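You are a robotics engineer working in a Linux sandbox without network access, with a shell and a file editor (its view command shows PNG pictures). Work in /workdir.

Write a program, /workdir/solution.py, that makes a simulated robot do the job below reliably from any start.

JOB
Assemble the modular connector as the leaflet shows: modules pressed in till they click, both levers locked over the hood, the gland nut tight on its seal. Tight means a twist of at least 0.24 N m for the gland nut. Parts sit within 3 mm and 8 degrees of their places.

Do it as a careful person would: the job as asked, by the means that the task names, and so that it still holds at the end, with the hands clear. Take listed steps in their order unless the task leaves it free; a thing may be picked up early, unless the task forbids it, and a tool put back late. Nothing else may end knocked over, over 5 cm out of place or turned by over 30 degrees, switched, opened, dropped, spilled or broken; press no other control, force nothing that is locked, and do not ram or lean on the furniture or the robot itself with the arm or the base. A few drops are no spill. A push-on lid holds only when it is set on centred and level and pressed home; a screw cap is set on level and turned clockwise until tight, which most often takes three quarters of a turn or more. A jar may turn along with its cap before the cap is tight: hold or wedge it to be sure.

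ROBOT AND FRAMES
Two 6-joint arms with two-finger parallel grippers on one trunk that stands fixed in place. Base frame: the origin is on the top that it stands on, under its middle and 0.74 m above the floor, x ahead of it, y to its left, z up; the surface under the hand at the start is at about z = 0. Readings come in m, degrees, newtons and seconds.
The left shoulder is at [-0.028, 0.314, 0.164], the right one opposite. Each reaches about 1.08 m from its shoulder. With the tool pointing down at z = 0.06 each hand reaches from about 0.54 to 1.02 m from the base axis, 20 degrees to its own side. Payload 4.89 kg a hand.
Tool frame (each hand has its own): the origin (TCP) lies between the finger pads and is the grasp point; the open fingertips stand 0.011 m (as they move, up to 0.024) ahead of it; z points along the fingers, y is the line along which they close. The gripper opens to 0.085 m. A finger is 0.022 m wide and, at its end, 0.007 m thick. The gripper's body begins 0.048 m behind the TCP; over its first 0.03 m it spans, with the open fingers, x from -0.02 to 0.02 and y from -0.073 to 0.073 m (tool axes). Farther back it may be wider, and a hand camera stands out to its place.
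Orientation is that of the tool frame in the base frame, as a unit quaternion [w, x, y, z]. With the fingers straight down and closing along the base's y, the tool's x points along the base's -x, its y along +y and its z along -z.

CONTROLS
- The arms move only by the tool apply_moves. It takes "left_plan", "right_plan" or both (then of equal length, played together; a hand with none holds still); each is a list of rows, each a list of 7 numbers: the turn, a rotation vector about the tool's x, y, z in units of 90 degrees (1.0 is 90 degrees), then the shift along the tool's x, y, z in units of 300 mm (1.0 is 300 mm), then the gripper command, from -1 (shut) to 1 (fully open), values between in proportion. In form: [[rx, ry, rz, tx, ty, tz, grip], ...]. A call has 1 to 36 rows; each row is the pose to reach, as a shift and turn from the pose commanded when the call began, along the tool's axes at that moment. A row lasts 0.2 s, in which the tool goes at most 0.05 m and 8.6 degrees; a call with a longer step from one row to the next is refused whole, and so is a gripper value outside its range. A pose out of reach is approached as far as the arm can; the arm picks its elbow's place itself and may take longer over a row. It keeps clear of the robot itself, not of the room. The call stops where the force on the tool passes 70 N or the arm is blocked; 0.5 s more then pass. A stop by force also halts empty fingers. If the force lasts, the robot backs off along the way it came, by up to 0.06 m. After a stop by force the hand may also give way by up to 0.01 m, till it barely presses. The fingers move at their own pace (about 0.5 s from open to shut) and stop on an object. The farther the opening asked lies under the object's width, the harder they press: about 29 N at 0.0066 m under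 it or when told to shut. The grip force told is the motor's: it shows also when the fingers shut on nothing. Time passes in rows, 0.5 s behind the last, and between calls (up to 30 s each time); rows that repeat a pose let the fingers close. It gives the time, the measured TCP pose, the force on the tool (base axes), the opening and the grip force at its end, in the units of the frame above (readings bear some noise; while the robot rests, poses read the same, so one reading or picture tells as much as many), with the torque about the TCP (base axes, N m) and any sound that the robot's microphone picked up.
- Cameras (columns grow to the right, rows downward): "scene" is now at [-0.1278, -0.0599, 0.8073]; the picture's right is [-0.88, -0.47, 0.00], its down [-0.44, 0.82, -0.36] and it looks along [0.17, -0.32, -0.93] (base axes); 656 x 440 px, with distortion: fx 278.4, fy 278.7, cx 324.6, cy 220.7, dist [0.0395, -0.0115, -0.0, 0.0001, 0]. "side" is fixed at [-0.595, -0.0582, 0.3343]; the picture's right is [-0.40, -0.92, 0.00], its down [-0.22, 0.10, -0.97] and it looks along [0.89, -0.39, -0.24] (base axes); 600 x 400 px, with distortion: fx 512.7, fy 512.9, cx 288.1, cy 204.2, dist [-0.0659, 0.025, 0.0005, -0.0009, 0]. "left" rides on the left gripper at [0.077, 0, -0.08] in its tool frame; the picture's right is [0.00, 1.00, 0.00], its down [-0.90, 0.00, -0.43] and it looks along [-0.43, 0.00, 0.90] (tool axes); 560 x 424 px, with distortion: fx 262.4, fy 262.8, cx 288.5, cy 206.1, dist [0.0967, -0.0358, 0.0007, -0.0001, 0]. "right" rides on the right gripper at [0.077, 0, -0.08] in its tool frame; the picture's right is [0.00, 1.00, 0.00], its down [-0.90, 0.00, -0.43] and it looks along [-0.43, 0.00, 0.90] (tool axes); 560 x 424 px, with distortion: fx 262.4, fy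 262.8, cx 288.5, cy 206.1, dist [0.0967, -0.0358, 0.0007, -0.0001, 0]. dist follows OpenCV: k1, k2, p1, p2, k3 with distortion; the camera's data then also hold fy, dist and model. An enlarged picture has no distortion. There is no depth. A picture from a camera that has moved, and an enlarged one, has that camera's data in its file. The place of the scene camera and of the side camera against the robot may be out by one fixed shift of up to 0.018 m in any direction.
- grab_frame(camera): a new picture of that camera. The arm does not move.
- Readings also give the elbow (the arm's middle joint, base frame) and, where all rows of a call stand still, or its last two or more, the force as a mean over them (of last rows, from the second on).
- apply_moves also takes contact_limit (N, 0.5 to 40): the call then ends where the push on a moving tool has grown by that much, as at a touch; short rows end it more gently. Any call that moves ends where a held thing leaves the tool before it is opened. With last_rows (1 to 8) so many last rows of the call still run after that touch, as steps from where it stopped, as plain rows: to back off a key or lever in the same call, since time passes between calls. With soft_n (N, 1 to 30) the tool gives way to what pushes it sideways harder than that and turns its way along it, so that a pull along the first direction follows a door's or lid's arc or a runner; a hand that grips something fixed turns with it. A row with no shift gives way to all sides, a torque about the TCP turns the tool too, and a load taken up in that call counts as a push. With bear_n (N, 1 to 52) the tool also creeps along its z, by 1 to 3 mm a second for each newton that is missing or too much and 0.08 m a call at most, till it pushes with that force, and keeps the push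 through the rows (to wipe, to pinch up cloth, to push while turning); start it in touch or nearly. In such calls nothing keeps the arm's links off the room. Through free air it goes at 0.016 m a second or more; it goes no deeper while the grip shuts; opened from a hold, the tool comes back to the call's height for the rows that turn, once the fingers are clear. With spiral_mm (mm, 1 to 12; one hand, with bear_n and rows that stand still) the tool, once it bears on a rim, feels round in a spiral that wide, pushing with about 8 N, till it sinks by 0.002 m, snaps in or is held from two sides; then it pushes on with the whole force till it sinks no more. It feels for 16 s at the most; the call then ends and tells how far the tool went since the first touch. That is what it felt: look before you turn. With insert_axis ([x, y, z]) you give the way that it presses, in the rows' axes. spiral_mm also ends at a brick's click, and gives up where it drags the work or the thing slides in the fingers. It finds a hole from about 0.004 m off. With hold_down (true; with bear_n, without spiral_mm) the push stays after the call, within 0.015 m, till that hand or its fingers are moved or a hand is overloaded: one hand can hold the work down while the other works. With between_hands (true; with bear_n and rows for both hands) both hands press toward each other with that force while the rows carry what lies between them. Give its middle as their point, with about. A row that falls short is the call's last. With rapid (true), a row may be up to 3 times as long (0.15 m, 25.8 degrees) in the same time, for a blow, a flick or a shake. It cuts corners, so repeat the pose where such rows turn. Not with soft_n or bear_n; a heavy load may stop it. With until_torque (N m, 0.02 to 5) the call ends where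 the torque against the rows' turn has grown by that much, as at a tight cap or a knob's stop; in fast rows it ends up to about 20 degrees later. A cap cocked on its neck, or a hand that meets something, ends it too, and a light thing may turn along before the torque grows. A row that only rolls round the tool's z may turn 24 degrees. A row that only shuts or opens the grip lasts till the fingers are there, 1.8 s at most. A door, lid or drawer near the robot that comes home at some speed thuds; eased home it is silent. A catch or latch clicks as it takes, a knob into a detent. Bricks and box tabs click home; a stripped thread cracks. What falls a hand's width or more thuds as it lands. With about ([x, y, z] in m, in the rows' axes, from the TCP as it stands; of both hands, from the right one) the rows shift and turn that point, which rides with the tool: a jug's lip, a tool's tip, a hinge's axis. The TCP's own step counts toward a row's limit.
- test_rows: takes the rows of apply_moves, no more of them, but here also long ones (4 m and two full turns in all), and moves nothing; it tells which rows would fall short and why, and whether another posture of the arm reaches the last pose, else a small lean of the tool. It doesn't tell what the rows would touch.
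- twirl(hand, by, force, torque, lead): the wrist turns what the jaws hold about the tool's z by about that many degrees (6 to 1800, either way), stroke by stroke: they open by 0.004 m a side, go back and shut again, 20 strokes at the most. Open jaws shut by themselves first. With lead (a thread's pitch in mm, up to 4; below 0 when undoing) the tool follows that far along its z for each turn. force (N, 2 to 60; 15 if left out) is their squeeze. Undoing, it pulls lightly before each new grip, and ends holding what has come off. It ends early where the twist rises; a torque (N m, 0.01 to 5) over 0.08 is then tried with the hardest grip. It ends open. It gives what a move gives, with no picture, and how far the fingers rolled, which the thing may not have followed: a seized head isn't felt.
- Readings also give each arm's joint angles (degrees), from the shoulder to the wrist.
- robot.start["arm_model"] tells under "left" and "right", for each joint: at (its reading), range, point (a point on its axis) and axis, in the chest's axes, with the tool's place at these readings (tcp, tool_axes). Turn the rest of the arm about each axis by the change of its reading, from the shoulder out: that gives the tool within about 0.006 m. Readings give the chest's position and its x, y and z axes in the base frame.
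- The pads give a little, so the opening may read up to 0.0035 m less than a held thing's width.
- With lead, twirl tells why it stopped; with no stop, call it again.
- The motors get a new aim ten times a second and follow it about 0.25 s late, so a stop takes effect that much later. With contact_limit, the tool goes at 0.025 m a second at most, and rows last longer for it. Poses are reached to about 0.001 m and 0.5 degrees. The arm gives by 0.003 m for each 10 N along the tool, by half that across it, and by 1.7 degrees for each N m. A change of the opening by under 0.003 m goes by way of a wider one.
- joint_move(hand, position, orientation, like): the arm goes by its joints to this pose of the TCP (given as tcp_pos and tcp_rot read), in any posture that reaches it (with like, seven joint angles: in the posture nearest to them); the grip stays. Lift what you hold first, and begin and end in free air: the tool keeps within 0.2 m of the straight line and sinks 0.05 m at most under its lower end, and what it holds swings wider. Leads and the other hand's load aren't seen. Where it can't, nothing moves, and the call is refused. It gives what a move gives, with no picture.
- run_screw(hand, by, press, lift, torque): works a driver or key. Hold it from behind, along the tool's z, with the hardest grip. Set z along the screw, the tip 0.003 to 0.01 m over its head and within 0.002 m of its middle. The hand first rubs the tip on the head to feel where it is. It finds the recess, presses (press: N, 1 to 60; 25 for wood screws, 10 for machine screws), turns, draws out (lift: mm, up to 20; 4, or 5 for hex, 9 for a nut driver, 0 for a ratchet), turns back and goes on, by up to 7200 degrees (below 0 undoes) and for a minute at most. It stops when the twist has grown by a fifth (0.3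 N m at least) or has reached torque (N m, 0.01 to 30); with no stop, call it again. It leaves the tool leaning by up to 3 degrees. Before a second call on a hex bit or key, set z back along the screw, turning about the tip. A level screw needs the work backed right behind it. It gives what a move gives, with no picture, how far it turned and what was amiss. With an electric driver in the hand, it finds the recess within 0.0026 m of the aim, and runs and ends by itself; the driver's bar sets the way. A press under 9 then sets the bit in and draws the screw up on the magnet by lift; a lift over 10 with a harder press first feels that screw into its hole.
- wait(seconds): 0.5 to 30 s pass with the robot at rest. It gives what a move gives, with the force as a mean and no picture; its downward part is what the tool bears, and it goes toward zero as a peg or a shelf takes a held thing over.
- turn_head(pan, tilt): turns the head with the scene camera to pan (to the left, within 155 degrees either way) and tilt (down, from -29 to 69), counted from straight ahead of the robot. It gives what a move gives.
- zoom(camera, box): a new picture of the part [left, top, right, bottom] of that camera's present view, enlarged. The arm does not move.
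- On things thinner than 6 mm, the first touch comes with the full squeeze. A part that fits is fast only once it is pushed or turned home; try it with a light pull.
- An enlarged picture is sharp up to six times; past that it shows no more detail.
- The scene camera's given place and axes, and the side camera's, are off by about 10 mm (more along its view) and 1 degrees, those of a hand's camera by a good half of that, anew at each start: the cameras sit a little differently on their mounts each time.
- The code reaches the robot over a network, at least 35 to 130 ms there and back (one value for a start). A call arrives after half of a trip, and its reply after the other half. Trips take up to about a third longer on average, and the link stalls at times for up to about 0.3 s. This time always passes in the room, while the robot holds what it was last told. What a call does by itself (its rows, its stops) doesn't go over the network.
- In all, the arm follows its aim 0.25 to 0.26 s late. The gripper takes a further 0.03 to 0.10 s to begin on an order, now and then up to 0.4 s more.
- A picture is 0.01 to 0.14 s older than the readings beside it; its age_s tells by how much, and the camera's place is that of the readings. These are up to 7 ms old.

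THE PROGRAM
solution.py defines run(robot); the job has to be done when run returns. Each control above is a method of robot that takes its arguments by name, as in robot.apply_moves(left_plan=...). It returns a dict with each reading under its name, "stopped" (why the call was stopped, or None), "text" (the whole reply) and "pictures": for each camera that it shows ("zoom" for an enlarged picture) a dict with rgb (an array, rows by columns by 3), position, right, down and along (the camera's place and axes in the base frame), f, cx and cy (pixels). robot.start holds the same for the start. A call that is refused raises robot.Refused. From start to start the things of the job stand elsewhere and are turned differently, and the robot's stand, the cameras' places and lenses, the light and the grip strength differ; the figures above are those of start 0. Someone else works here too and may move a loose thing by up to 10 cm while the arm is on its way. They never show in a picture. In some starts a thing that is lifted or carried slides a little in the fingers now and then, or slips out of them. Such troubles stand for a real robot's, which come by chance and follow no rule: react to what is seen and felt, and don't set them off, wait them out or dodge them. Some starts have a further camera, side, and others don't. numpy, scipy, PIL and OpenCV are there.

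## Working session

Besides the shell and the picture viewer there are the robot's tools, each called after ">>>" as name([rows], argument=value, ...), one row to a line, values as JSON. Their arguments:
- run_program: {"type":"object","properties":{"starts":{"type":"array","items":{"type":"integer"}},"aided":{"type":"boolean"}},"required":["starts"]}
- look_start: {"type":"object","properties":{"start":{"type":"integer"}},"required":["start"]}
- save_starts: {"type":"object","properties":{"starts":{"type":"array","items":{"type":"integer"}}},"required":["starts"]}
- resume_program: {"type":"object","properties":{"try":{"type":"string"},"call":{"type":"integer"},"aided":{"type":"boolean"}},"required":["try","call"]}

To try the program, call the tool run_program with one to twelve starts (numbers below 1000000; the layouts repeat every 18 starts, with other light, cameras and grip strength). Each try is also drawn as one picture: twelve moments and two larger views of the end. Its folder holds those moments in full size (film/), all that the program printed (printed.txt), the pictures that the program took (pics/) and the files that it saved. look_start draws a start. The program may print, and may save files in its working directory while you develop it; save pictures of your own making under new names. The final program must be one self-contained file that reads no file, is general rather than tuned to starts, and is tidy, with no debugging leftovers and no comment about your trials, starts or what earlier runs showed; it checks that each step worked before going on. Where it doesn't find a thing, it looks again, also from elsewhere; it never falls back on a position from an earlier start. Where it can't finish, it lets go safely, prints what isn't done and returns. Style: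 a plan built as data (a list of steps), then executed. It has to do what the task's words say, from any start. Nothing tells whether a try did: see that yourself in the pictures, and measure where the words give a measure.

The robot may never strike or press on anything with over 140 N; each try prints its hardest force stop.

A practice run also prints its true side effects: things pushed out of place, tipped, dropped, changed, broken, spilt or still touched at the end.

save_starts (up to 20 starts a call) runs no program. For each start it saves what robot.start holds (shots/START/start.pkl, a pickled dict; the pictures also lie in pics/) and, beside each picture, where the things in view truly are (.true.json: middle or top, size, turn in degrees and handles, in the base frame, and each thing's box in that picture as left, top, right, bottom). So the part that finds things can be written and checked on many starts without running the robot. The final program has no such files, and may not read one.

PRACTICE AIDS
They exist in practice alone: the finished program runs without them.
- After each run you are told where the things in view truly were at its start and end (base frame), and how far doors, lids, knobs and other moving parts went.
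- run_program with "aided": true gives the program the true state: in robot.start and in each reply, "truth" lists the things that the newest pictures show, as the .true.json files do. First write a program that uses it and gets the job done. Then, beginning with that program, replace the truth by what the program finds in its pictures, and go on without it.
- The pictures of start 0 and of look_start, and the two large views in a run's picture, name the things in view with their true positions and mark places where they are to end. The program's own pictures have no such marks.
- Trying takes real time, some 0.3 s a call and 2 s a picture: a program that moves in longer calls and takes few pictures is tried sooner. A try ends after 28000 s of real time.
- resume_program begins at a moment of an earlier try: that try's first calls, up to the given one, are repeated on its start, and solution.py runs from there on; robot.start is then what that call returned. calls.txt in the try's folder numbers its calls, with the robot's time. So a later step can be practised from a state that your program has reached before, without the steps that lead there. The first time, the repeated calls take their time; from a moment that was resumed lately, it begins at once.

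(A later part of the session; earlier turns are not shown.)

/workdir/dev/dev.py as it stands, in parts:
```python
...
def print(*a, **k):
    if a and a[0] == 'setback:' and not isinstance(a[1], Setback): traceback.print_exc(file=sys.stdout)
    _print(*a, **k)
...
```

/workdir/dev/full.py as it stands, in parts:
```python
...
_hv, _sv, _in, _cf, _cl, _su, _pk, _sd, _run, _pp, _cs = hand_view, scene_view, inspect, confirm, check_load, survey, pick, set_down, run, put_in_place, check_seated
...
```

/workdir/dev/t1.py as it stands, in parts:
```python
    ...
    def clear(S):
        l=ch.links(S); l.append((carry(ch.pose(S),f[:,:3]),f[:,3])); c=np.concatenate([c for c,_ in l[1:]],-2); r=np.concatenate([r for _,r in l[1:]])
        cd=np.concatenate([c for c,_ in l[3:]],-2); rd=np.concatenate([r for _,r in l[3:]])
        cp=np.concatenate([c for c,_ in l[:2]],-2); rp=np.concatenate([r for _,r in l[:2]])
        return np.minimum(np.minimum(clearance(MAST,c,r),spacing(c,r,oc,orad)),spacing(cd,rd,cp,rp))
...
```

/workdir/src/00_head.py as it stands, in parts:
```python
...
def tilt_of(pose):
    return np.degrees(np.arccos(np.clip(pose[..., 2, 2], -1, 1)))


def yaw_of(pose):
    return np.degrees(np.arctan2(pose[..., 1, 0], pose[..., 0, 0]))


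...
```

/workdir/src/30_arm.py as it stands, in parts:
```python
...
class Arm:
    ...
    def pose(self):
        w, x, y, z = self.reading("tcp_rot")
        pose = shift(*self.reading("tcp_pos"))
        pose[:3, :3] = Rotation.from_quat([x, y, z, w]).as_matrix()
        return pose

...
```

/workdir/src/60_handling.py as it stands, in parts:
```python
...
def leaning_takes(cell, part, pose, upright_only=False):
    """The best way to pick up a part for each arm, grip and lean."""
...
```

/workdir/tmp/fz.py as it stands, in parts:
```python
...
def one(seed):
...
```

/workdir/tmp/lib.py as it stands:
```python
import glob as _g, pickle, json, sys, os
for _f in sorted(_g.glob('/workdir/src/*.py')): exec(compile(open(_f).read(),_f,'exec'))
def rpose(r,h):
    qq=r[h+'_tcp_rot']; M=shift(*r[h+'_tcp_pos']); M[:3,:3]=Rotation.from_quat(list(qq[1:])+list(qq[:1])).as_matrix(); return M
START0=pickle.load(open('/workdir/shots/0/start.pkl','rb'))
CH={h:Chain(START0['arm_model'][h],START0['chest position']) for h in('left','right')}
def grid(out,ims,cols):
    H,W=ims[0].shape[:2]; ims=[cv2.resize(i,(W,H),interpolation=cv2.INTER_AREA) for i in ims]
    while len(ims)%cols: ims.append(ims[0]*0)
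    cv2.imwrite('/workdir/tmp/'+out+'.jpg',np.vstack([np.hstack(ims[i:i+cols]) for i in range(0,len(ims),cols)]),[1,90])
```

```bash
cd /workdir/tmp; sed -i "s#_g.glob('/workdir/src/\*.py')#_g.glob(os.environ.get('SRC','/workdir/src')+'/*.py')#" lib.py; (SRC=/workdir/tmp/src_bak4 OMP_NUM_THREADS=1 python3 fz.py 9 41 58 15 43 53 > f1.txt &
cat > f3.py <<'EOF'
from fz import *
_h=lib.handy; _sd=lib.set_down
def handy(cell,part,pose):
    r=_h(cell,part,pose); N.append(r); return r
N=[]
def set_down(cell,part,take):
    _sd(cell,part,take); print('   handy tried',len(N),'last',N[-1:], 'goal',take.goal[:3,3],'tilt %.0f yaw %.0f'%(tilt_of(take.goal),yaw_of(take.goal)),'now',part.pose[:3,3],'upright takes',[(t.arm.name,round(t.room,3),round(t.cost,1)) for t in leaning_takes(cell,part,part.pose,True)]); N.clear()
lib.handy,lib.set_down=handy,set_down
for s in map(int,sys.argv[1:]): one(s)
EOF
OMP_NUM_THREADS=1 python3 f3.py 9 41 58 15; wait); cat f1.txt
```

```text
   handy tried 1 last [True] goal [0.21  0.015 0.   ] tilt 0 yaw 0 now [0.21  0.015 0.   ] upright takes [('left', np.float64(0.007), np.float64(1.2)), ('right', np.float64(0.007), np.float64(0.9)), ('left', np.float64(0.014), np.float64(0.8)), ('right', np.float64(0.014), np.float64(0.4)), ('left', np.float64(0.001), np.float64(2.6)), ('right', np.float64(0.001), np.float64(2.4)), ('left', np.float64(0.011), np.float64(1.0)), ('right', np.float64(0.011), np.float64(0.8)), ('left', np.float64(0.008), np.float64(1.5)), ('right', np.float64(0.008), np.float64(1.2)), ('right', np.float64(0.025), np.float64(1.1)), ('left', np.float64(0.035), np.float64(0.9)), ('right', np.float64(0.002), np.float64(2.2)), ('left', np.float64(0.035), np.float64(0.7)), ('right', np.float64(0.02), np.float64(0.7)), ('left', np.float64(0.024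), np.float64(0.7)), ('right', np.float64(0.024), np.float64(0.4)), ('left', np.float64(0.011), np.float64(1.2)), ('right', np.float64(0.011), np.float64(0.9)), ('left', np.float64(0.006), np.float64(1.5)), ('right', np.float64(0.006), np.float64(1.2)), ('left', np.float64(0.014), np.float64(1.2)), ('right', np.float64(0.014), np.float64(0.9)), ('left', np.float64(0.029), np.float64(0.9)), ('right', np.float64(0.003), np.float64(2.5)), ('right', np.float64(0.025), np.float64(1.1))]
   handy tried 1 last [True] goal [0.27  0.075 0.   ] tilt 0 yaw -90 now [0.27  0.075 0.   ] upright takes [('right', np.float64(0.031), np.float64(0.8)), ('right', np.float64(0.027), np.float64(0.5)), ('left', np.float64(0.024), np.float64(0.6)), ('right', np.float64(0.017), np.float64(0.7)), ('left', np.float64(0.033), np.float64(0.4)), ('right', np.float64(0.002), np.float64(2.5)), ('left', np.float64(0.024), np.float64(0.4)), ('left', np.float64(0.013), np.float64(0.8)), ('right', np.float64(0.013), np.float64(0.5)), ('left', np.float64(0.001), np.float64(2.6)), ('left', np.float64(0.01), np.float64(1.0)), ('right', np.float64(0.002), np.float64(2.6)), ('left', np.float64(0.024), np.float64(0.6)), ('right', np.float64(0.017), np.float64(0.7)), ('right', np.float64(0.027), np.float64(0.6)), ('right', np.float64(0.031), np.float64(0.8)), ('left', np.float64(0.01), np.float64(2.1)), ('left', np.float64(0.018), np.float64(1.5)), ('left', np.float64(0.023), np.float64(1.0)), ('right', np.float64(0.023), np.float64(0.7)), ('left', np.float64(0.028), np.float64(0.8)), ('right', np.float64(0.028), np.float64(0.5)), ('left', np.float64(0.025), np.float64(0.7)), ('right', np.float64(0.025), np.float64(0.4)), ('left', np.float64(0.012), np.float64(1.2)), ('right', np.float64(0.013), np.float64(0.9)),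 ('left', np.float64(0.007), np.float64(1.5)), ('right', np.float64(0.007), np.float64(1.3)), ('left', np.float64(0.009), np.float64(1.4)), ('right', np.float64(0.009), np.float64(1.2)), ('left', np.float64(0.025), np.float64(1.0)), ('right', np.float64(0.025), np.float64(0.8)), ('left', np.float64(0.02), np.float64(1.4)), ('left', np.float64(0.011), np.float64(2.1))]
   handy tried 1 last [True] goal [0.15 0.12 0.  ] tilt 0 yaw 120 now [1.50000000e-01 1.20000000e-01 8.67361738e-19] upright takes [('right', np.float64(0.029), np.float64(0.6)), ('right', np.float64(0.043), np.float64(0.4)), ('right', np.float64(0.031), np.float64(0.1)), ('left', np.float64(0.035), np.float64(0.4)), ('right', np.float64(0.035), np.float64(0.0)), ('left', np.float64(0.042), np.float64(0.3)), ('right', np.float64(0.024), np.float64(0.2)), ('left', np.float64(0.035), np.float64(0.4)), ('right', np.float64(0.026), np.float64(0.1)), ('left', np.float64(0.031), np.float64(0.5)), ('right', np.float64(0.043), np.float64(0.2)), ('left', np.float64(0.024), np.float64(0.6)), ('right', np.float64(0.043), np.float64(0.3)), ('right', np.float64(0.029), np.float64(0.5)), ('left', np.float64(0.043), np.float64(2.5)), ('right', np.float64(0.043), np.float64(2.3)), ('left', np.float64(0.043), np.float64(2.2)), ('right', np.float64(0.043), np.float64(2.0)), ('left', np.float64(0.043), np.float64(1.9)), ('right', np.float64(0.032), np.float64(1.7)), ('left', np.float64(0.043), np.float64(1.7)), ('right', np.float64(0.028), np.float64(1.5)), ('left', np.float64(0.043), np.float64(1.6)), ('right', np.float64(0.032), np.float64(1.3)), ('left', np.float64(0.043), np.float64(1.5)), ('right', np.float64(0.041), np.float64(1.2)), ('left', np.float64(0.043), np.float64(1.6)), ('right', np.float64(0.032), np.float64(1.3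)), ('left', np.float64(0.043), np.float64(1.7)), ('right', np.float64(0.028), np.float64(1.5)), ('left', np.float64(0.043), np.float64(1.9)), ('right', np.float64(0.032), np.float64(1.7)), ('left', np.float64(0.043), np.float64(2.2)), ('right', np.float64(0.043), np.float64(2.0)), ('left', np.float64(0.043), np.float64(2.5)), ('right', np.float64(0.043), np.float64(2.3))]
   handy tried 1 last [True] goal [ 0.15 -0.03  0.  ] tilt 0 yaw -150 now [ 0.15 -0.03  0.  ] upright takes [('left', np.float64(0.005), np.float64(2.1)), ('right', np.float64(0.0), np.float64(3.0)), ('left', np.float64(0.008), np.float64(1.8)), ('right', np.float64(0.007), np.float64(1.5)), ('left', np.float64(0.014), np.float64(1.4)), ('right', np.float64(0.015), np.float64(1.1)), ('left', np.float64(0.017), np.float64(1.2)), ('right', np.float64(0.017), np.float64(0.8)), ('left', np.float64(0.015), np.float64(1.2)), ('right', np.float64(0.015), np.float64(0.8)), ('left', np.float64(0.012), np.float64(1.4)), ('right', np.float64(0.012), np.float64(1.1)), ('left', np.float64(0.014), np.float64(1.4)), ('right', np.float64(0.014), np.float64(1.2)), ('left', np.float64(0.011), np.float64(1.6)), ('right', np.float64(0.011), np.float64(1.4)), ('left', np.float64(0.005), np.float64(2.1)), ('right', np.float64(0.0), np.float64(3.1)), ('left', np.float64(0.003), np.float64(2.4))]
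   handy tried 0 last [] goal [ 0.345      -0.51        0.06430732] tilt 139 yaw -180 now [ 0.345      -0.51        0.06430732] upright takes []
   handy tried 0 last [] goal [ 0.375      -0.6         0.06430732] tilt 139 yaw -180 now [ 0.375      -0.6         0.06430732] upright takes []
   handy tried 0 last [] goal [ 0.36       -0.615       0.06430732] tilt 139 yaw -180 now [ 0.36       -0.615       0.06430732] upright takes []
   handy tried 0 last [] goal [ 0.36       -0.615       0.06430732] tilt 139 yaw -180 now [ 0.36       -0.615       0.06430732] upright takes []
   handy tried 0 last [] goal [ 0.36       -0.615       0.06430732] tilt 139 yaw -180 now [ 0.36       -0.615       0.06430732] upright takes []
   handy tried 0 last [] goal [ 0.36       -0.615       0.06430732] tilt 139 yaw -180 now [ 0.36       -0.615       0.06430732] upright takes []
9 7 hood 3 board 48 the hood could not be brought within reach r:hood@1 r:hood@11 r:hood@11 r:hood@11 r:hood@11 r:hood@11 2s
   handy tried 5 last [True] goal [ 0.15  -0.075  0.   ] tilt 0 yaw -105 now [ 0.15  -0.075  0.   ] upright takes [('left', np.float64(0.015), np.float64(1.3)), ('left', np.float64(0.007), np.float64(1.3)), ('right', np.float64(0.0), np.float64(2.6)), ('left', np.float64(0.031), np.float64(0.4)), ('left', np.float64(0.032), np.float64(0.2)), ('right', np.float64(0.002), np.float64(1.4)), ('left', np.float64(0.026), np.float64(0.1)), ('right', np.float64(0.026), np.float64(0.4)), ('left', np.float64(0.013), np.float64(0.5)), ('right', np.float64(0.013), np.float64(0.8)), ('left', np.float64(0.026), np.float64(0.1)), ('right', np.float64(0.026), np.float64(0.4)), ('left', np.float64(0.032), np.float64(0.1)), ('right', np.float64(0.003), np.float64(1.4)), ('left', np.float64(0.029), np.float64(0.3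)), ('left', np.float64(0.007), np.float64(1.3)), ('right', np.float64(0.0), np.float64(2.6)), ('left', np.float64(0.013), np.float64(1.3)), ('right', np.float64(0.0), np.float64(2.8)), ('left', np.float64(0.001), np.float64(1.3)), ('right', np.float64(0.001), np.float64(1.6)), ('left', np.float64(0.005), np.float64(1.2)), ('right', np.float64(0.005), np.float64(1.5)), ('right', np.float64(0.0), np.float64(1.8))]
   handy tried 17 last [True] goal [0.42 0.36 0.  ] tilt 0 yaw 45 now [4.20000000e-01 3.60000000e-01 3.46944695e-18] upright takes [('left', np.float64(0.031), np.float64(0.8)), ('left', np.float64(0.032), np.float64(0.6)), ('right', np.float64(0.003), np.float64(1.7)), ('left', np.float64(0.033), np.float64(0.4)), ('right', np.float64(0.026), np.float64(0.6)), ('left', np.float64(0.038), np.float64(0.2)), ('right', np.float64(0.038), np.float64(0.5)), ('left', np.float64(0.039), np.float64(0.1)), ('right', np.float64(0.039), np.float64(0.4)), ('left', np.float64(0.038), np.float64(0.1)), ('right', np.float64(0.038), np.float64(0.4)), ('left', np.float64(0.037), np.float64(0.1)), ('right', np.float64(0.039), np.float64(0.4)), ('left', np.float64(0.036), np.float64(0.2)), ('right', np.float64(0.038), np.float64(0.5)), ('left', np.float64(0.033), np.float64(0.3)), ('right', np.float64(0.026), np.float64(0.7)), ('left', np.float64(0.032), np.float64(0.5)), ('right', np.float64(0.003), np.float64(1.7)), ('left', np.float64(0.031), np.float64(0.7)), ('left', np.float64(0.012), np.float64(1.7)), ('left', np.float64(0.026), np.float64(0.9)), ('left', np.float64(0.043), np.float64(0.7)), ('left', np.float64(0.034), np.float64(0.5)), ('right', np.float64(0.001), np.float64(1.7)), ('left', np.float64(0.043), np.float64(0.4)), ('right', np.float64(0.042), np.float64(0.7)),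 ('left', np.float64(0.043), np.float64(0.4)), ('right', np.float64(0.043), np.float64(0.7)), ('left', np.float64(0.043), np.float64(0.4)), ('right', np.float64(0.042), np.float64(0.7)), ('left', np.float64(0.043), np.float64(0.5)), ('right', np.float64(0.003), np.float64(1.7)), ('left', np.float64(0.043), np.float64(0.6)), ('left', np.float64(0.043), np.float64(0.8)), ('left', np.float64(0.011), np.float64(1.8))]
   handy tried 1 last [True] goal [0.06  0.195 0.   ] tilt 0 yaw 30 now [6.00000000e-02 1.95000000e-01 1.30104261e-18] upright takes [('left', np.float64(0.041), np.float64(0.7)), ('left', np.float64(0.038), np.float64(0.5)), ('left', np.float64(0.04), np.float64(0.3)), ('right', np.float64(0.007), np.float64(1.4)), ('left', np.float64(0.038), np.float64(0.2)), ('right', np.float64(0.028), np.float64(0.5)), ('left', np.float64(0.016), np.float64(0.5)), ('right', np.float64(0.037), np.float64(0.4)), ('left', np.float64(0.008), np.float64(2.0)), ('right', np.float64(0.027), np.float64(0.4)), ('left', np.float64(0.016), np.float64(0.6)), ('right', np.float64(0.037), np.float64(0.4)), ('left', np.float64(0.038), np.float64(0.3)), ('right', np.float64(0.033), np.float64(0.5)), ('left', np.float64(0.04), np.float64(0.4)), ('right', np.float64(0.024), np.float64(0.9)), ('left', np.float64(0.038), np.float64(0.6)), ('right', np.float64(0.003), np.float64(1.7)), ('left', np.float64(0.041), np.float64(0.8)), ('right', np.float64(0.006), np.float64(1.7)), ('right', np.float64(0.016), np.float64(1.2)), ('right', np.float64(0.029), np.float64(0.7)), ('left', np.float64(0.005), np.float64(1.7)), ('right', np.float64(0.027), np.float64(0.7)), ('left', np.float64(0.021), np.float64(0.6)), ('right', np.float64(0.043), np.float64(0.7)), ('left', np.float64(0.026), np.float64(0.6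)), ('right', np.float64(0.043), np.float64(0.8)), ('left', np.float64(0.006), np.float64(1.5)), ('right', np.float64(0.016), np.float64(1.3))]
   handy tried 17 last [True] goal [0.405 0.24  0.   ] tilt 0 yaw -75 now [4.05000000e-01 2.40000000e-01 2.16840434e-18] upright takes [('left', np.float64(0.004), np.float64(3.1)), ('left', np.float64(0.003), np.float64(1.4)), ('left', np.float64(0.019), np.float64(0.6)), ('right', np.float64(0.019), np.float64(0.9)), ('left', np.float64(0.04), np.float64(0.1)), ('right', np.float64(0.04), np.float64(0.5)), ('left', np.float64(0.043), np.float64(0.1)), ('right', np.float64(0.043), np.float64(0.4)), ('left', np.float64(0.043), np.float64(0.0)), ('right', np.float64(0.01), np.float64(1.0)), ('left', np.float64(0.043), np.float64(0.1)), ('right', np.float64(0.043), np.float64(0.4)), ('left', np.float64(0.029), np.float64(0.2)), ('right', np.float64(0.043), np.float64(0.5)), ('left', np.float64(0.043), np.float64(0.4)), ('right', np.float64(0.043), np.float64(0.6)), ('left', np.float64(0.028), np.float64(0.6)), ('left', np.float64(0.017), np.float64(1.3)), ('left', np.float64(0.016), np.float64(1.2)), ('right', np.float64(0.007), np.float64(1.8)), ('left', np.float64(0.03), np.float64(0.6)), ('right', np.float64(0.013), np.float64(1.4)), ('left', np.float64(0.043), np.float64(0.5)), ('right', np.float64(0.015), np.float64(1.2)), ('left', np.float64(0.043), np.float64(0.4)), ('right', np.float64(0.016), np.float64(1.1)), ('left', np.float64(0.043), np.float64(0.4)), ('right', np.float64(0.012), np.float64(1.3)), ('left', np.float64(0.043), np.float64(0.4)), ('right', np.float64(0.014), np.float64(1.1)), ('left', np.float64(0.043), np.float64(0.5)), ('right', np.float64(0.015), np.float64(1.2)), ('left', np.float64(0.032), np.float64(0.6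)), ('right', np.float64(0.013), np.float64(1.4)), ('left', np.float64(0.028), np.float64(0.8)), ('right', np.float64(0.007), np.float64(1.8)), ('left', np.float64(0.022), np.float64(1.3)), ('right', np.float64(0.001), np.float64(2.4))]
   handy tried 0 last [] goal [0.015      0.195      0.06430732] tilt 139 yaw 75 now [0.015      0.195      0.06430732] upright takes []
   handy tried 0 last [] goal [0.015      0.195      0.06430732] tilt 139 yaw 75 now [0.015      0.195      0.06430732] upright takes []
   handy tried 0 last [] goal [0.015      0.195      0.06430732] tilt 139 yaw 75 now [0.015      0.195      0.06430732] upright takes []
   handy tried 0 last [] goal [0.015      0.195      0.06430732] tilt 139 yaw 75 now [0.015      0.195      0.06430732] upright takes []
   handy tried 0 last [] goal [0.015      0.195      0.06430732] tilt 139 yaw 75 now [0.015      0.195      0.06430732] upright takes []
   handy tried 0 last [] goal [0.015      0.195      0.06430732] tilt 139 yaw 75 now [0.015      0.195      0.06430732] upright takes []
41 11 hood 3 housi 6 the hood could not be brought within reach l:hood@1 l:hood@9 l:hood@9 l:hood@9 l:hood@9 l:hood@9 3s
   handy tried 13 last [True] goal [ 0.105 -0.225  0.   ] tilt 0 yaw 105 now [ 1.05000000e-01 -2.25000000e-01  4.33680869e-19] upright takes [('right', np.float64(0.021), np.float64(0.8)), ('right', np.float64(0.029), np.float64(0.4)), ('left', np.float64(0.006), np.float64(1.3)), ('right', np.float64(0.031), np.float64(0.2)), ('left', np.float64(0.033), np.float64(0.4)), ('right', np.float64(0.017), np.float64(0.5)), ('left', np.float64(0.034), np.float64(0.4)), ('left', np.float64(0.033), np.float64(0.4)), ('right', np.float64(0.017), np.float64(0.4)), ('left', np.float64(0.023), np.float64(0.7)), ('right', np.float64(0.031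), np.float64(0.1)), ('right', np.float64(0.029), np.float64(0.3)), ('right', np.float64(0.024), np.float64(0.6)), ('left', np.float64(0.002), np.float64(2.2)), ('left', np.float64(0.022), np.float64(1.1)), ('left', np.float64(0.03), np.float64(0.8)), ('right', np.float64(0.023), np.float64(0.7)), ('left', np.float64(0.033), np.float64(0.7)), ('right', np.float64(0.011), np.float64(1.1)), ('left', np.float64(0.035), np.float64(0.7)), ('left', np.float64(0.033), np.float64(0.7)), ('left', np.float64(0.03), np.float64(0.8)), ('left', np.float64(0.023), np.float64(1.0)), ('right', np.float64(0.006), np.float64(1.4)), ('left', np.float64(0.02), np.float64(1.4)), ('right', np.float64(0.024), np.float64(0.9)), ('left', np.float64(0.01), np.float64(2.0)), ('right', np.float64(0.023), np.float64(1.3))]
   handy tried 1 last [True] goal [-0.135  -0.255   0.0073] tilt 90 yaw -150 now [-0.135  -0.255   0.0073] upright takes [('right', np.float64(0.043), np.float64(1.1)), ('right', np.float64(0.043), np.float64(1.3)), ('right', np.float64(0.034), np.float64(1.7)), ('right', np.float64(0.043), np.float64(2.8)), ('right', np.float64(0.043), np.float64(1.1))]
   handy tried 21 last [True] goal [ 0.105 -0.15   0.   ] tilt 0 yaw -15 now [ 1.05000000e-01 -1.50000000e-01  8.67361738e-19] upright takes [('right', np.float64(0.01), np.float64(1.4)), ('right', np.float64(0.027), np.float64(0.5)), ('right', np.float64(0.029), np.float64(0.3)), ('right', np.float64(0.03), np.float64(0.2)), ('left', np.float64(0.008), np.float64(1.1)), ('right', np.float64(0.029), np.float64(0.1)), ('left', np.float64(0.022), np.float64(0.5)), ('right', np.float64(0.026), np.float64(0.1)), ('left', np.float64(0.008), np.float64(1.1)), ('right', np.float64(0.029), np.float64(0.2)), ('right', np.float64(0.03), np.float64(0.2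)), ('right', np.float64(0.031), np.float64(0.4)), ('right', np.float64(0.028), np.float64(0.6)), ('right', np.float64(0.02), np.float64(1.0)), ('left', np.float64(0.022), np.float64(1.1)), ('right', np.float64(0.004), np.float64(2.1)), ('left', np.float64(0.029), np.float64(0.8)), ('right', np.float64(0.015), np.float64(0.9)), ('left', np.float64(0.035), np.float64(0.7)), ('right', np.float64(0.017), np.float64(0.7)), ('left', np.float64(0.023), np.float64(0.8)), ('right', np.float64(0.031), np.float64(0.4)), ('left', np.float64(0.035), np.float64(0.7)), ('right', np.float64(0.043), np.float64(0.4)), ('left', np.float64(0.029), np.float64(0.8)), ('right', np.float64(0.035), np.float64(0.5)), ('left', np.float64(0.024), np.float64(1.1)), ('right', np.float64(0.025), np.float64(0.6)), ('left', np.float64(0.011), np.float64(1.7)), ('right', np.float64(0.011), np.float64(1.4))]
   handy tried 19 last [True] goal [0.12 0.12 0.  ] tilt 0 yaw -60 now [1.20000000e-01 1.20000000e-01 8.67361738e-19] upright takes [('right', np.float64(0.029), np.float64(0.5)), ('right', np.float64(0.024), np.float64(0.4)), ('right', np.float64(0.004), np.float64(1.0)), ('left', np.float64(0.01), np.float64(1.0)), ('right', np.float64(0.011), np.float64(0.7)), ('left', np.float64(0.042), np.float64(0.3)), ('right', np.float64(0.028), np.float64(0.0)), ('left', np.float64(0.026), np.float64(0.4)), ('right', np.float64(0.026), np.float64(0.0)), ('left', np.float64(0.004), np.float64(1.3)), ('right', np.float64(0.004), np.float64(1.0)), ('right', np.float64(0.023), np.float64(0.5)), ('right', np.float64(0.029), np.float64(0.6)), ('left', np.float64(0.016), np.float64(1.7)), ('right', np.float64(0.016), np.float64(1.5)), ('left', np.float64(0.022), np.float64(1.2)), ('right', np.float64(0.012), np.float64(1.5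)), ('left', np.float64(0.028), np.float64(0.9)), ('left', np.float64(0.033), np.float64(0.7)), ('left', np.float64(0.04), np.float64(0.7)), ('right', np.float64(0.003), np.float64(1.4)), ('left', np.float64(0.043), np.float64(0.7)), ('right', np.float64(0.029), np.float64(0.5)), ('left', np.float64(0.036), np.float64(0.7)), ('right', np.float64(0.006), np.float64(1.3)), ('left', np.float64(0.033), np.float64(0.7)), ('left', np.float64(0.028), np.float64(0.9)), ('left', np.float64(0.022), np.float64(1.2)), ('right', np.float64(0.009), np.float64(1.5)), ('left', np.float64(0.016), np.float64(1.6)), ('right', np.float64(0.016), np.float64(1.4))]
   handy tried 113 last [True] goal [0.    0.165 0.   ] tilt 0 yaw -120 now [-1.40946282e-17  1.65000000e-01  3.03576608e-18] upright takes [('right', np.float64(0.024), np.float64(0.4)), ('left', np.float64(0.001), np.float64(1.6)), ('right', np.float64(0.032), np.float64(0.1)), ('left', np.float64(0.017), np.float64(0.8)), ('right', np.float64(0.023), np.float64(0.2)), ('left', np.float64(0.022), np.float64(0.6)), ('left', np.float64(0.042), np.float64(0.4)), ('right', np.float64(0.019), np.float64(0.4)), ('left', np.float64(0.007), np.float64(1.5)), ('right', np.float64(0.032), np.float64(0.2)), ('right', np.float64(0.032), np.float64(0.4)), ('left', np.float64(0.003), np.float64(3.5)), ('left', np.float64(0.034), np.float64(2.2)), ('right', np.float64(0.034), np.float64(2.0)), ('left', np.float64(0.04), np.float64(2.0)), ('right', np.float64(0.016), np.float64(2.1)), ('left', np.float64(0.043), np.float64(1.8)), ('right', np.float64(0.018), np.float64(2.0)), ('left', np.float64(0.043), np.float64(1.7)), ('left', np.float64(0.043), np.float64(1.5)), ('left', np.float64(0.043), np.float64(1.6)), ('left', np.float64(0.043), np.float64(1.8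)), ('right', np.float64(0.012), np.float64(2.0)), ('left', np.float64(0.043), np.float64(2.0)), ('right', np.float64(0.017), np.float64(2.0)), ('left', np.float64(0.034), np.float64(2.2)), ('right', np.float64(0.034), np.float64(2.0)), ('left', np.float64(0.003), np.float64(3.5))]
   handy tried 151 last [True] goal [-0.105 -0.3    0.   ] tilt 0 yaw -90 now [-1.05000000e-01 -3.00000000e-01  1.30104261e-18] upright takes [('right', np.float64(0.032), np.float64(2.2)), ('right', np.float64(0.029), np.float64(0.8)), ('left', np.float64(0.001), np.float64(2.1)), ('right', np.float64(0.032), np.float64(0.4)), ('left', np.float64(0.008), np.float64(1.3)), ('right', np.float64(0.031), np.float64(0.2)), ('left', np.float64(0.016), np.float64(0.9)), ('right', np.float64(0.001), np.float64(1.1)), ('left', np.float64(0.019), np.float64(0.7)), ('left', np.float64(0.016), np.float64(0.8)), ('right', np.float64(0.005), np.float64(2.2)), ('left', np.float64(0.008), np.float64(1.3)), ('right', np.float64(0.031), np.float64(0.3)), ('left', np.float64(0.001), np.float64(1.8)), ('right', np.float64(0.032), np.float64(0.5)), ('right', np.float64(0.029), np.float64(0.9)), ('right', np.float64(0.029), np.float64(1.2)), ('left', np.float64(0.001), np.float64(3.4)), ('right', np.float64(0.039), np.float64(2.0)), ('left', np.float64(0.014), np.float64(2.6)), ('right', np.float64(0.016), np.float64(2.1)), ('left', np.float64(0.024), np.float64(2.2)), ('right', np.float64(0.01), np.float64(2.3)), ('left', np.float64(0.03), np.float64(1.9)), ('right', np.float64(0.005), np.float64(2.3)), ('left', np.float64(0.019), np.float64(2.0)), ('left', np.float64(0.03), np.float64(1.9)), ('right', np.float64(0.006), np.float64(2.4)), ('left', np.float64(0.023), np.float64(2.2)), ('right', np.float64(0.01), np.float64(2.4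)), ('left', np.float64(0.01), np.float64(2.8)), ('right', np.float64(0.016), np.float64(2.2)), ('left', np.float64(0.005), np.float64(3.1)), ('right', np.float64(0.039), np.float64(2.1)), ('left', np.float64(0.003), np.float64(3.4)), ('right', np.float64(0.041), np.float64(2.3))]
   handy tried 30 last [False] goal [ 0.375 -0.6    0.   ] tilt 0 yaw 30 now [ 3.75000000e-01 -6.00000000e-01  1.73472348e-18] upright takes [('right', np.float64(0.017), np.float64(1.3)), ('right', np.float64(0.004), np.float64(1.6)), ('right', np.float64(0.004), np.float64(1.7)), ('right', np.float64(0.017), np.float64(1.3)), ('right', np.float64(0.029), np.float64(1.3))]
   handy tried 85 last [False] goal [ 0.375 -0.6    0.   ] tilt 0 yaw 30 now [ 3.75000000e-01 -6.00000000e-01  1.73472348e-18] upright takes [('right', np.float64(0.017), np.float64(1.2)), ('right', np.float64(0.004), np.float64(1.6)), ('right', np.float64(0.004), np.float64(1.7)), ('right', np.float64(0.017), np.float64(1.3)), ('right', np.float64(0.029), np.float64(1.3))]
   handy tried 85 last [False] goal [ 0.375 -0.6    0.   ] tilt 0 yaw 30 now [ 3.75000000e-01 -6.00000000e-01  8.67361738e-19] upright takes [('right', np.float64(0.017), np.float64(1.2)), ('right', np.float64(0.004), np.float64(1.6)), ('right', np.float64(0.004), np.float64(1.7)), ('right', np.float64(0.017), np.float64(1.3)), ('right', np.float64(0.029), np.float64(1.3))]
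   handy tried 85 last [False] goal [ 0.375 -0.6    0.   ] tilt 0 yaw 30 now [ 3.75000000e-01 -6.00000000e-01  8.67361738e-19] upright takes [('right', np.float64(0.017), np.float64(1.2)), ('right', np.float64(0.004), np.float64(1.6)), ('right', np.float64(0.004), np.float64(1.7)), ('right', np.float64(0.017), np.float64(1.3)), ('right', np.float64(0.029), np.float64(1.3))]
   handy tried 85 last [False] goal [ 0.375 -0.6    0.   ] tilt 0 yaw 30 now [ 3.75000000e-01 -6.00000000e-01  8.67361738e-19] upright takes [('right', np.float64(0.017), np.float64(1.2)), ('right', np.float64(0.004), np.float64(1.6)), ('right', np.float64(0.004), np.float64(1.7)), ('right', np.float64(0.017), np.float64(1.3)), ('right', np.float64(0.029), np.float64(1.3))]
   handy tried 85 last [False] goal [ 0.375 -0.6    0.   ] tilt 0 yaw 30 now [ 3.75000000e-01 -6.00000000e-01  2.16840434e-18] upright takes [('right', np.float64(0.017), np.float64(1.2)), ('right', np.float64(0.004), np.float64(1.6)), ('right', np.float64(0.004), np.float64(1.7)), ('right', np.float64(0.017), np.float64(1.3)), ('right', np.float64(0.029), np.float64(1.3))]
58 9 seal 1 feet 38 the seal could not be brought within reach r:seal@50 r:seal@40 r:seal@40 r:seal@40 r:seal@40 r:seal@40 20s
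   handy tried 1 last [True] goal [0.18  0.075 0.   ] tilt 0 yaw -105 now [1.80000000e-01 7.50000000e-02 8.67361738e-19] upright takes [('left', np.float64(0.0), np.float64(1.9)), ('right', np.float64(0.0), np.float64(2.2)), ('left', np.float64(0.008), np.float64(1.3)), ('right', np.float64(0.008), np.float64(1.5)), ('left', np.float64(0.014), np.float64(0.8)), ('right', np.float64(0.014), np.float64(1.1)), ('left', np.float64(0.025), np.float64(0.2)), ('right', np.float64(0.02), np.float64(0.7)), ('left', np.float64(0.035), np.float64(0.1)), ('right', np.float64(0.035), np.float64(0.4)), ('left', np.float64(0.038), np.float64(0.1)), ('right', np.float64(0.014), np.float64(0.8)), ('left', np.float64(0.039), np.float64(0.1)), ('right', np.float64(0.035), np.float64(0.4)), ('left', np.float64(0.025), np.float64(0.2)), ('right', np.float64(0.04), np.float64(0.5)), ('left', np.float64(0.02), np.float64(0.7)), ('right', np.float64(0.023), np.float64(0.7)), ('left', np.float64(0.008), np.float64(1.3)), ('right', np.float64(0.008), np.float64(1.5)), ('left', np.float64(0.005), np.float64(1.7)), ('right', np.float64(0.005), np.float64(2.0)), ('left', np.float64(0.003), np.float64(1.7)), ('left', np.float64(0.015), np.float64(1.0)), ('left', np.float64(0.029), np.float64(0.4)), ('right', np.float64(0.002), np.float64(1.8)), ('left', np.float64(0.033), np.float64(0.4)), ('right', np.float64(0.033), np.float64(0.7)), ('left', np.float64(0.031), np.float64(0.3)), ('right', np.float64(0.018), np.float64(1.0)), ('left', np.float64(0.043), np.float64(0.4)), ('right', np.float64(0.036), np.float64(0.7)), ('left', np.float64(0.028), np.float64(0.5)), ('right', np.float64(0.001), np.float64(1.8)), ('left', np.float64(0.021), np.float64(1.0)), ('left', np.float64(0.002), np.float64(1.8))]
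   handy tried 16 last [True] goal [0.18  0.135 0.   ] tilt 0 yaw 90 now [1.80000000e-01 1.35000000e-01 1.73472348e-18] upright takes [('left', np.float64(0.01), np.float64(1.5)), ('left', np.float64(0.011), np.float64(1.3)), ('left', np.float64(0.012), np.float64(1.2)), ('right', np.float64(0.011), np.float64(1.6)), ('left', np.float64(0.012), np.float64(1.0)), ('right', np.float64(0.015), np.float64(1.3)), ('left', np.float64(0.017), np.float64(0.8)), ('right', np.float64(0.017), np.float64(1.1)), ('left', np.float64(0.014), np.float64(1.0)), ('right', np.float64(0.015), np.float64(1.3)), ('left', np.float64(0.012), np.float64(1.3)), ('right', np.float64(0.014), np.float64(1.4)), ('left', np.float64(0.011), np.float64(1.4)), ('right', np.float64(0.008), np.float64(1.8)), ('left', np.float64(0.008), np.float64(1.7)), ('right', np.float64(0.002), np.float64(3.2)), ('left', np.float64(0.005), np.float64(2.1)), ('right', np.float64(0.002), np.float64(2.5))]
   handy tried 7 last [True] goal [-0.18        0.15        0.01498224] tilt 90 yaw 1 now [-0.18        0.15        0.01498224] upright takes [('right', np.float64(0.028), np.float64(2.2)), ('right', np.float64(0.028), np.float64(2.2))]
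   handy tried 6 last [True] goal [-0.18        0.15        0.01498224] tilt 90 yaw 1 now [-0.18        0.15        0.01498224] upright takes [('right', np.float64(0.028), np.float64(2.2)), ('right', np.float64(0.028), np.float64(2.2))]
   handy tried 6 last [True] goal [-0.18        0.15        0.01498224] tilt 90 yaw 1 now [-0.18        0.15        0.01498224] upright takes [('right', np.float64(0.028), np.float64(2.2)), ('right', np.float64(0.028), np.float64(2.2))]
   handy tried 6 last [True] goal [-0.18        0.15        0.01498224] tilt 90 yaw 1 now [-0.18        0.15        0.01498224] upright takes [('right', np.float64(0.028), np.float64(2.2)), ('right', np.float64(0.028), np.float64(2.2))]
   handy tried 6 last [True] goal [-0.18        0.15        0.01498224] tilt 90 yaw 1 now [-0.18        0.15        0.01498224] upright takes [('right', np.float64(0.028), np.float64(2.2)), ('right', np.float64(0.028), np.float64(2.2))]
   handy tried 6 last [True] goal [-0.18        0.15        0.01498224] tilt 90 yaw 1 now [-0.18        0.15        0.01498224] upright takes [('right', np.float64(0.028), np.float64(2.2)), ('right', np.float64(0.028), np.float64(2.2))]
15 16 nut 2 blue  50 the nut could not be brought within reach r:nut@40 r:nut@30 r:nut@30 r:nut@30 r:nut@30 r:nut@30 113s
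9 7 hood 3 board 48 the hood could not be brought within reach r:hood@1 r:hood@1 r:hood@1 r:hood@1 r:hood@1 r:hood@1 2s
41 11 hood 3 housi 6 the hood could not be brought within reach l:hood@1 l:hood@9 l:hood@9 l:hood@9 l:hood@9 l:hood@9 2s
58 9 seal 1 feet 38 the seal could not be brought within reach r:seal@50 r:seal@40 r:seal@40 r:seal@40 r:seal@40 r:seal@40 19s
15 16 nut 2 blue  50 the nut could not be brought within reach r:nut@40 r:nut@30 r:nut@30 r:nut@30 r:nut@30 r:nut@30 95s
43 9 nut 2 housi 6 there is no way to move the nut  1s
53 13 hood 1 feet 4 there is no way to move the hood  0s
```

```bash
cd /workdir; ls; wc -l src/*; cat build.sh; cat dev/full.py; cat dev/dev.py 2>/dev/null | head -80
```

```text
__pycache__
build.sh
dev
drops.sh
pics
runs
shots
solution.py
src
start0
tmp
   87 src/00_head.py
  179 src/10_space.py
  181 src/20_things.py
  272 src/30_arm.py
  307 src/40_vision.py
   98 src/50_looking.py
  264 src/55_finding.py
  260 src/60_handling.py
  261 src/70_steps.py
   95 src/90_run.py
 2004 total
cd /workdir; cat src/*.py dev/dev.py dev/${1:-full}.py > solution.py; python3 -m py_compile solution.py

def f1(a): return '[' + ' '.join('%.1f' % x for x in np.ravel(a)) + ']'
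def terr(cell, t, pose=None):
    k = cell.robot.truth.get(t.name); pose = t.pose if pose is None else pose
    if pose is None: return 'NONE true %s' % (k and (k['centre'], k['tilt']),)
    c = carry(pose, t.shape.centre[None])[0]
    if k is None: return 'at %s tilt %.0f yaw %.0f' % (f1(c * 1e3), tilt_of(pose), yaw_of(pose))
    return 'err %s z %.0f tilt %.1f/%s yaw %.1f/%.0f' % (f1((c - k['centre']) * 1e3), c[2] * 1e3, tilt_of(pose), k['tilt'], yaw_of(pose), k['yaw'])
_hv, _sv, _in, _cf, _cl, _su, _pk, _sd, _run, _pp, _cs = hand_view, scene_view, inspect, confirm, check_load, survey, pick, set_down, run, put_in_place, check_seated
def hand_view(cell, *a):
    v = _hv(cell, *a); f = sys._getframe(1)
    if f.f_code.co_name in ('look_at', 'glance'): f = f.f_back
    if f.f_code.co_name == '<genexpr>': f = f.f_back
    t = f.f_locals.get('part') or f.f_locals.get('thing') or f.f_locals.get('housing')
    dump(cell, v, f.f_code.co_name[:7].strip('_') + '_' + (t.name if t else '')); return v
def scene_view(cell):
    v = _sv(cell); dump(cell, v, 'scene')
    if cell.housing.pose is not None:
        for t in cell.missing:
            if k := cell.robot.truth.get(t.name): print('  LOST', t.name, 'in housing frame', f1(carry(inv(cell.housing.pose), np.array([k['centre']])) * 1e3), 'tilt', k['tilt'])
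    return v
def inspect(cell, part):
    SCORES.clear(); _in(cell, part); print('  inspect', cell.robot.n, part.name, SCORES, terr(cell, part))
SCORES, _me = [], measure
def measure(*a):
    r = _me(*a); SCORES.append(round(float(r[0]), 2)); return r
def confirm(cell, view, t):
    old = t.pose; _cf(cell, view, t); print('  confirm', cell.robot.n, t.name, f1((t.pose - old)[:2, 3] * 1e3), '%.2f' % edge_score(view, t, t.pose), terr(cell, t))
def check_load(cell, arm):
    old = arm.hold; r = _cl(cell, arm); d = inv(arm.hold) @ old
    print('  load', cell.robot.n, arm.load.name, r, f1((inv(arm.hold) - inv(old))[:3, 3] * 1e3), 'lean %.1f' % rotvec(d)[1], terr(cell, arm.load, arm.pose @ inv(arm.hold))); return r
def pick(cell, part, take):
    print('  pick', cell.robot.n, part.name, take.arm.name, 'tilt', round(180 - tilt_of(take.tool(part.pose))), 'room', round(take.room, 3), 'w', take.grip.width, 'open', round(take.opening, 3)); _pk(cell, part, take)
_le = look_elsewhere
def look_elsewhere(cell, *unseen):
    cell.looks = getattr(cell, 'looks', 0) + 1
    if cell.looks > 30: raise RuntimeError('dev cap on looks: ' + str([t.name for t in cell.missing]))
    return _le(cell, *unseen)
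def tracer(frame, event, arg):
    if event == 'return' and (names := WATCH.get(frame.f_code.co_name)):
        try: print('  =', frame.f_code.co_name, f1(eval(names, globals(), dict(frame.f_locals))))
        except Exception: pass
WATCH = {'push_home': 'proud*1e3', 'lock_lever': 'left*1e3, arm.stance[3:5].max()', 'fit_nut': 'back, forth, turned, twist*100', 'check_seated': 'gap(pose, part.pose)[0]*1e3, edge_score(view, part, pose)*100', 'put_in_place': '(arm.pose - tool)[:3, 3]*1e3'}
def run(robot):
    spy = Spy(robot); M = sys.monitoring; M.use_tool_id(3, 'w')
    M.register_callback(3, M.events.PY_RETURN, lambda code, off, val: tracer(sys._getframe(1), 'return', val))
    for f in (push_home, lock_lever, fit_nut, _cs, _pp): M.set_local_events(3, f.__code__, M.events.PY_RETURN)
    try: _run(spy)
    except Exception: traceback.print_exc(file=sys.stdout)
    print('real', round(time.time() - spy.t0), 'cpu', round(time.process_time()), 'MB', __import__('resource').getrusage(0).ru_maxrss // 1024)
    sys.__stdout__.write([l for l in open('log.txt') if l.startswith(('done', 'real'))][-2:][0])
    sys.__stdout__.write(''.join(l for l in open('log.txt') if l.startswith(('setback', 'real', 'Trace', 'Runtime'))).replace('setback: the ', '').replace(' out of the fingers', '').replace(' module', '').replace('\n', '; ')[:400])
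_hu = Arm.held_up
def held_up(s, reason):
    L = sys._getframe(1).f_locals
    print('  HELD', s.cell.robot.n, reason[:20], 'w', s.width, 'stance', f1(s.stance * [1, 100, 100, 1, 1, 1]), s.reading('joint angles'))
    if 'last' in L:
        print('     want', f1(s.chain.stance(L['last']) * [1, 100, 100, 1, 1, 1]), 'from', f1(s.chain.stance(L['poses'][0]) * [1, 100, 100, 1, 1, 1]), L['count'], s.cell.readings['text'][:300].replace('\n', ' '))
        pickle.dump((L['poses'], L['count'], s.name, {k: x for k, x in s.cell.readings.items() if k != 'pictures'}), open('held%d.pkl' % s.cell.robot.n, 'wb'))
    return _hu(s, reason)
Arm.held_up = held_up
_so = Arm.set_opening
def set_opening(s, opening):
    _so(s, opening)
    if opening == 0 and sys._getframe(1).f_code.co_name == 'pick': print('   shut', s.cell.robot.n, s.width, s.force)
Arm.set_opening = set_opening


import sys, pickle, time, traceback
sys.stdout = open('log.txt', 'w', buffering=1)
np.set_printoptions(suppress=True, precision=3, linewidth=170)
NAMES = {'connector housing':'housing','connector hood':'hood','gland seal':'seal','gland nut':'nut','grey power module':'grey module','orange signal module':'orange module','green data module':'green module','blue air module':'blue module','leaflet':'leaflet','module board':'board'}
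class Cap(BaseException): pass
_print = print
def print(*a, **k):
    if a and a[0] == 'setback:' and not isinstance(a[1], Setback): traceback.print_exc(file=sys.stdout)
    _print(*a, **k)
class Spy:
    def __init__(s, r):
        s.r, s.start, s.Refused, s.truth, s.n, s.t0, s.last = r, r.start, r.Refused, {}, 0, time.time(), dict(r.start); s.note(r.start)
    def note(s, rep):
        for t in rep.get('truth') or []: s.truth[NAMES.get(t['name'], t['name'])] = t
    def __getattr__(s, k):
        def f(**a):
            if time.time() - s.t0 > 2700: raise Cap('dev cap on time')
            rep = getattr(s.r, k)(**a); s.n += 1; s.note(rep); s.last.update(rep)
            o = {k: v for k, v in a.items() if 'plan' not in k}
            if k == 'test_rows' and 'short' in rep['text']: print('   #', s.n, 'TEST', rep['text'][:200])
            if k == 'apply_moves' and (o or rep['stopped'] or rep.get('heard')):
                h = 'left' if 'left_plan' in a else 'right'
                print('   #', s.n, h[0], o, rep[h+'_tcp_pos'], 'F', rep[h+'_contact_force'], 'M', rep[h+'_moment'], 'w', rep[h+'_grip_width'], rep[h+'_finger_force'], (rep['stopped'] or '')[:45], rep.get('heard') or '')
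            return rep
        return f
def true_pose(t):
    if t['tilt'] > 45: return shift(*t['centre']) @ turn(Z, t['yaw']) @ turn(Y, 90) @ shift(z=-0.021)
    return shift(*t['centre'][:2], t['foot_top_z'][0]) @ turn(Z, t['yaw'])
def dump(cell, v, tag):
    n = '%03d_%s' % (cell.robot.n, tag.replace(' module', '')); v.tag = n
    cv2.imwrite(n + '.png', np.rint(v.rgb[:, :, ::-1]).astype(np.uint8))
    pickle.dump(dict(cam=v.camera.name, nominal=v.nominal_pose, f=v.f, cx=v.centre[0]+.5, cy=v.centre[1]+.5, truth=dict(cell.robot.truth), error=v.camera.error, hue=v.camera.table_hue,
        things={n: (t.pose, t.doubt, t.fitted) for n, t in cell.things.items()}, loads=[(a.load and a.load.name, a.hold) for a in cell.arms],
        read={k: x for k, x in cell.readings.items() if k not in ('pictures', 'text', 'truth')}), open(n + '.pkl', 'wb'))
```

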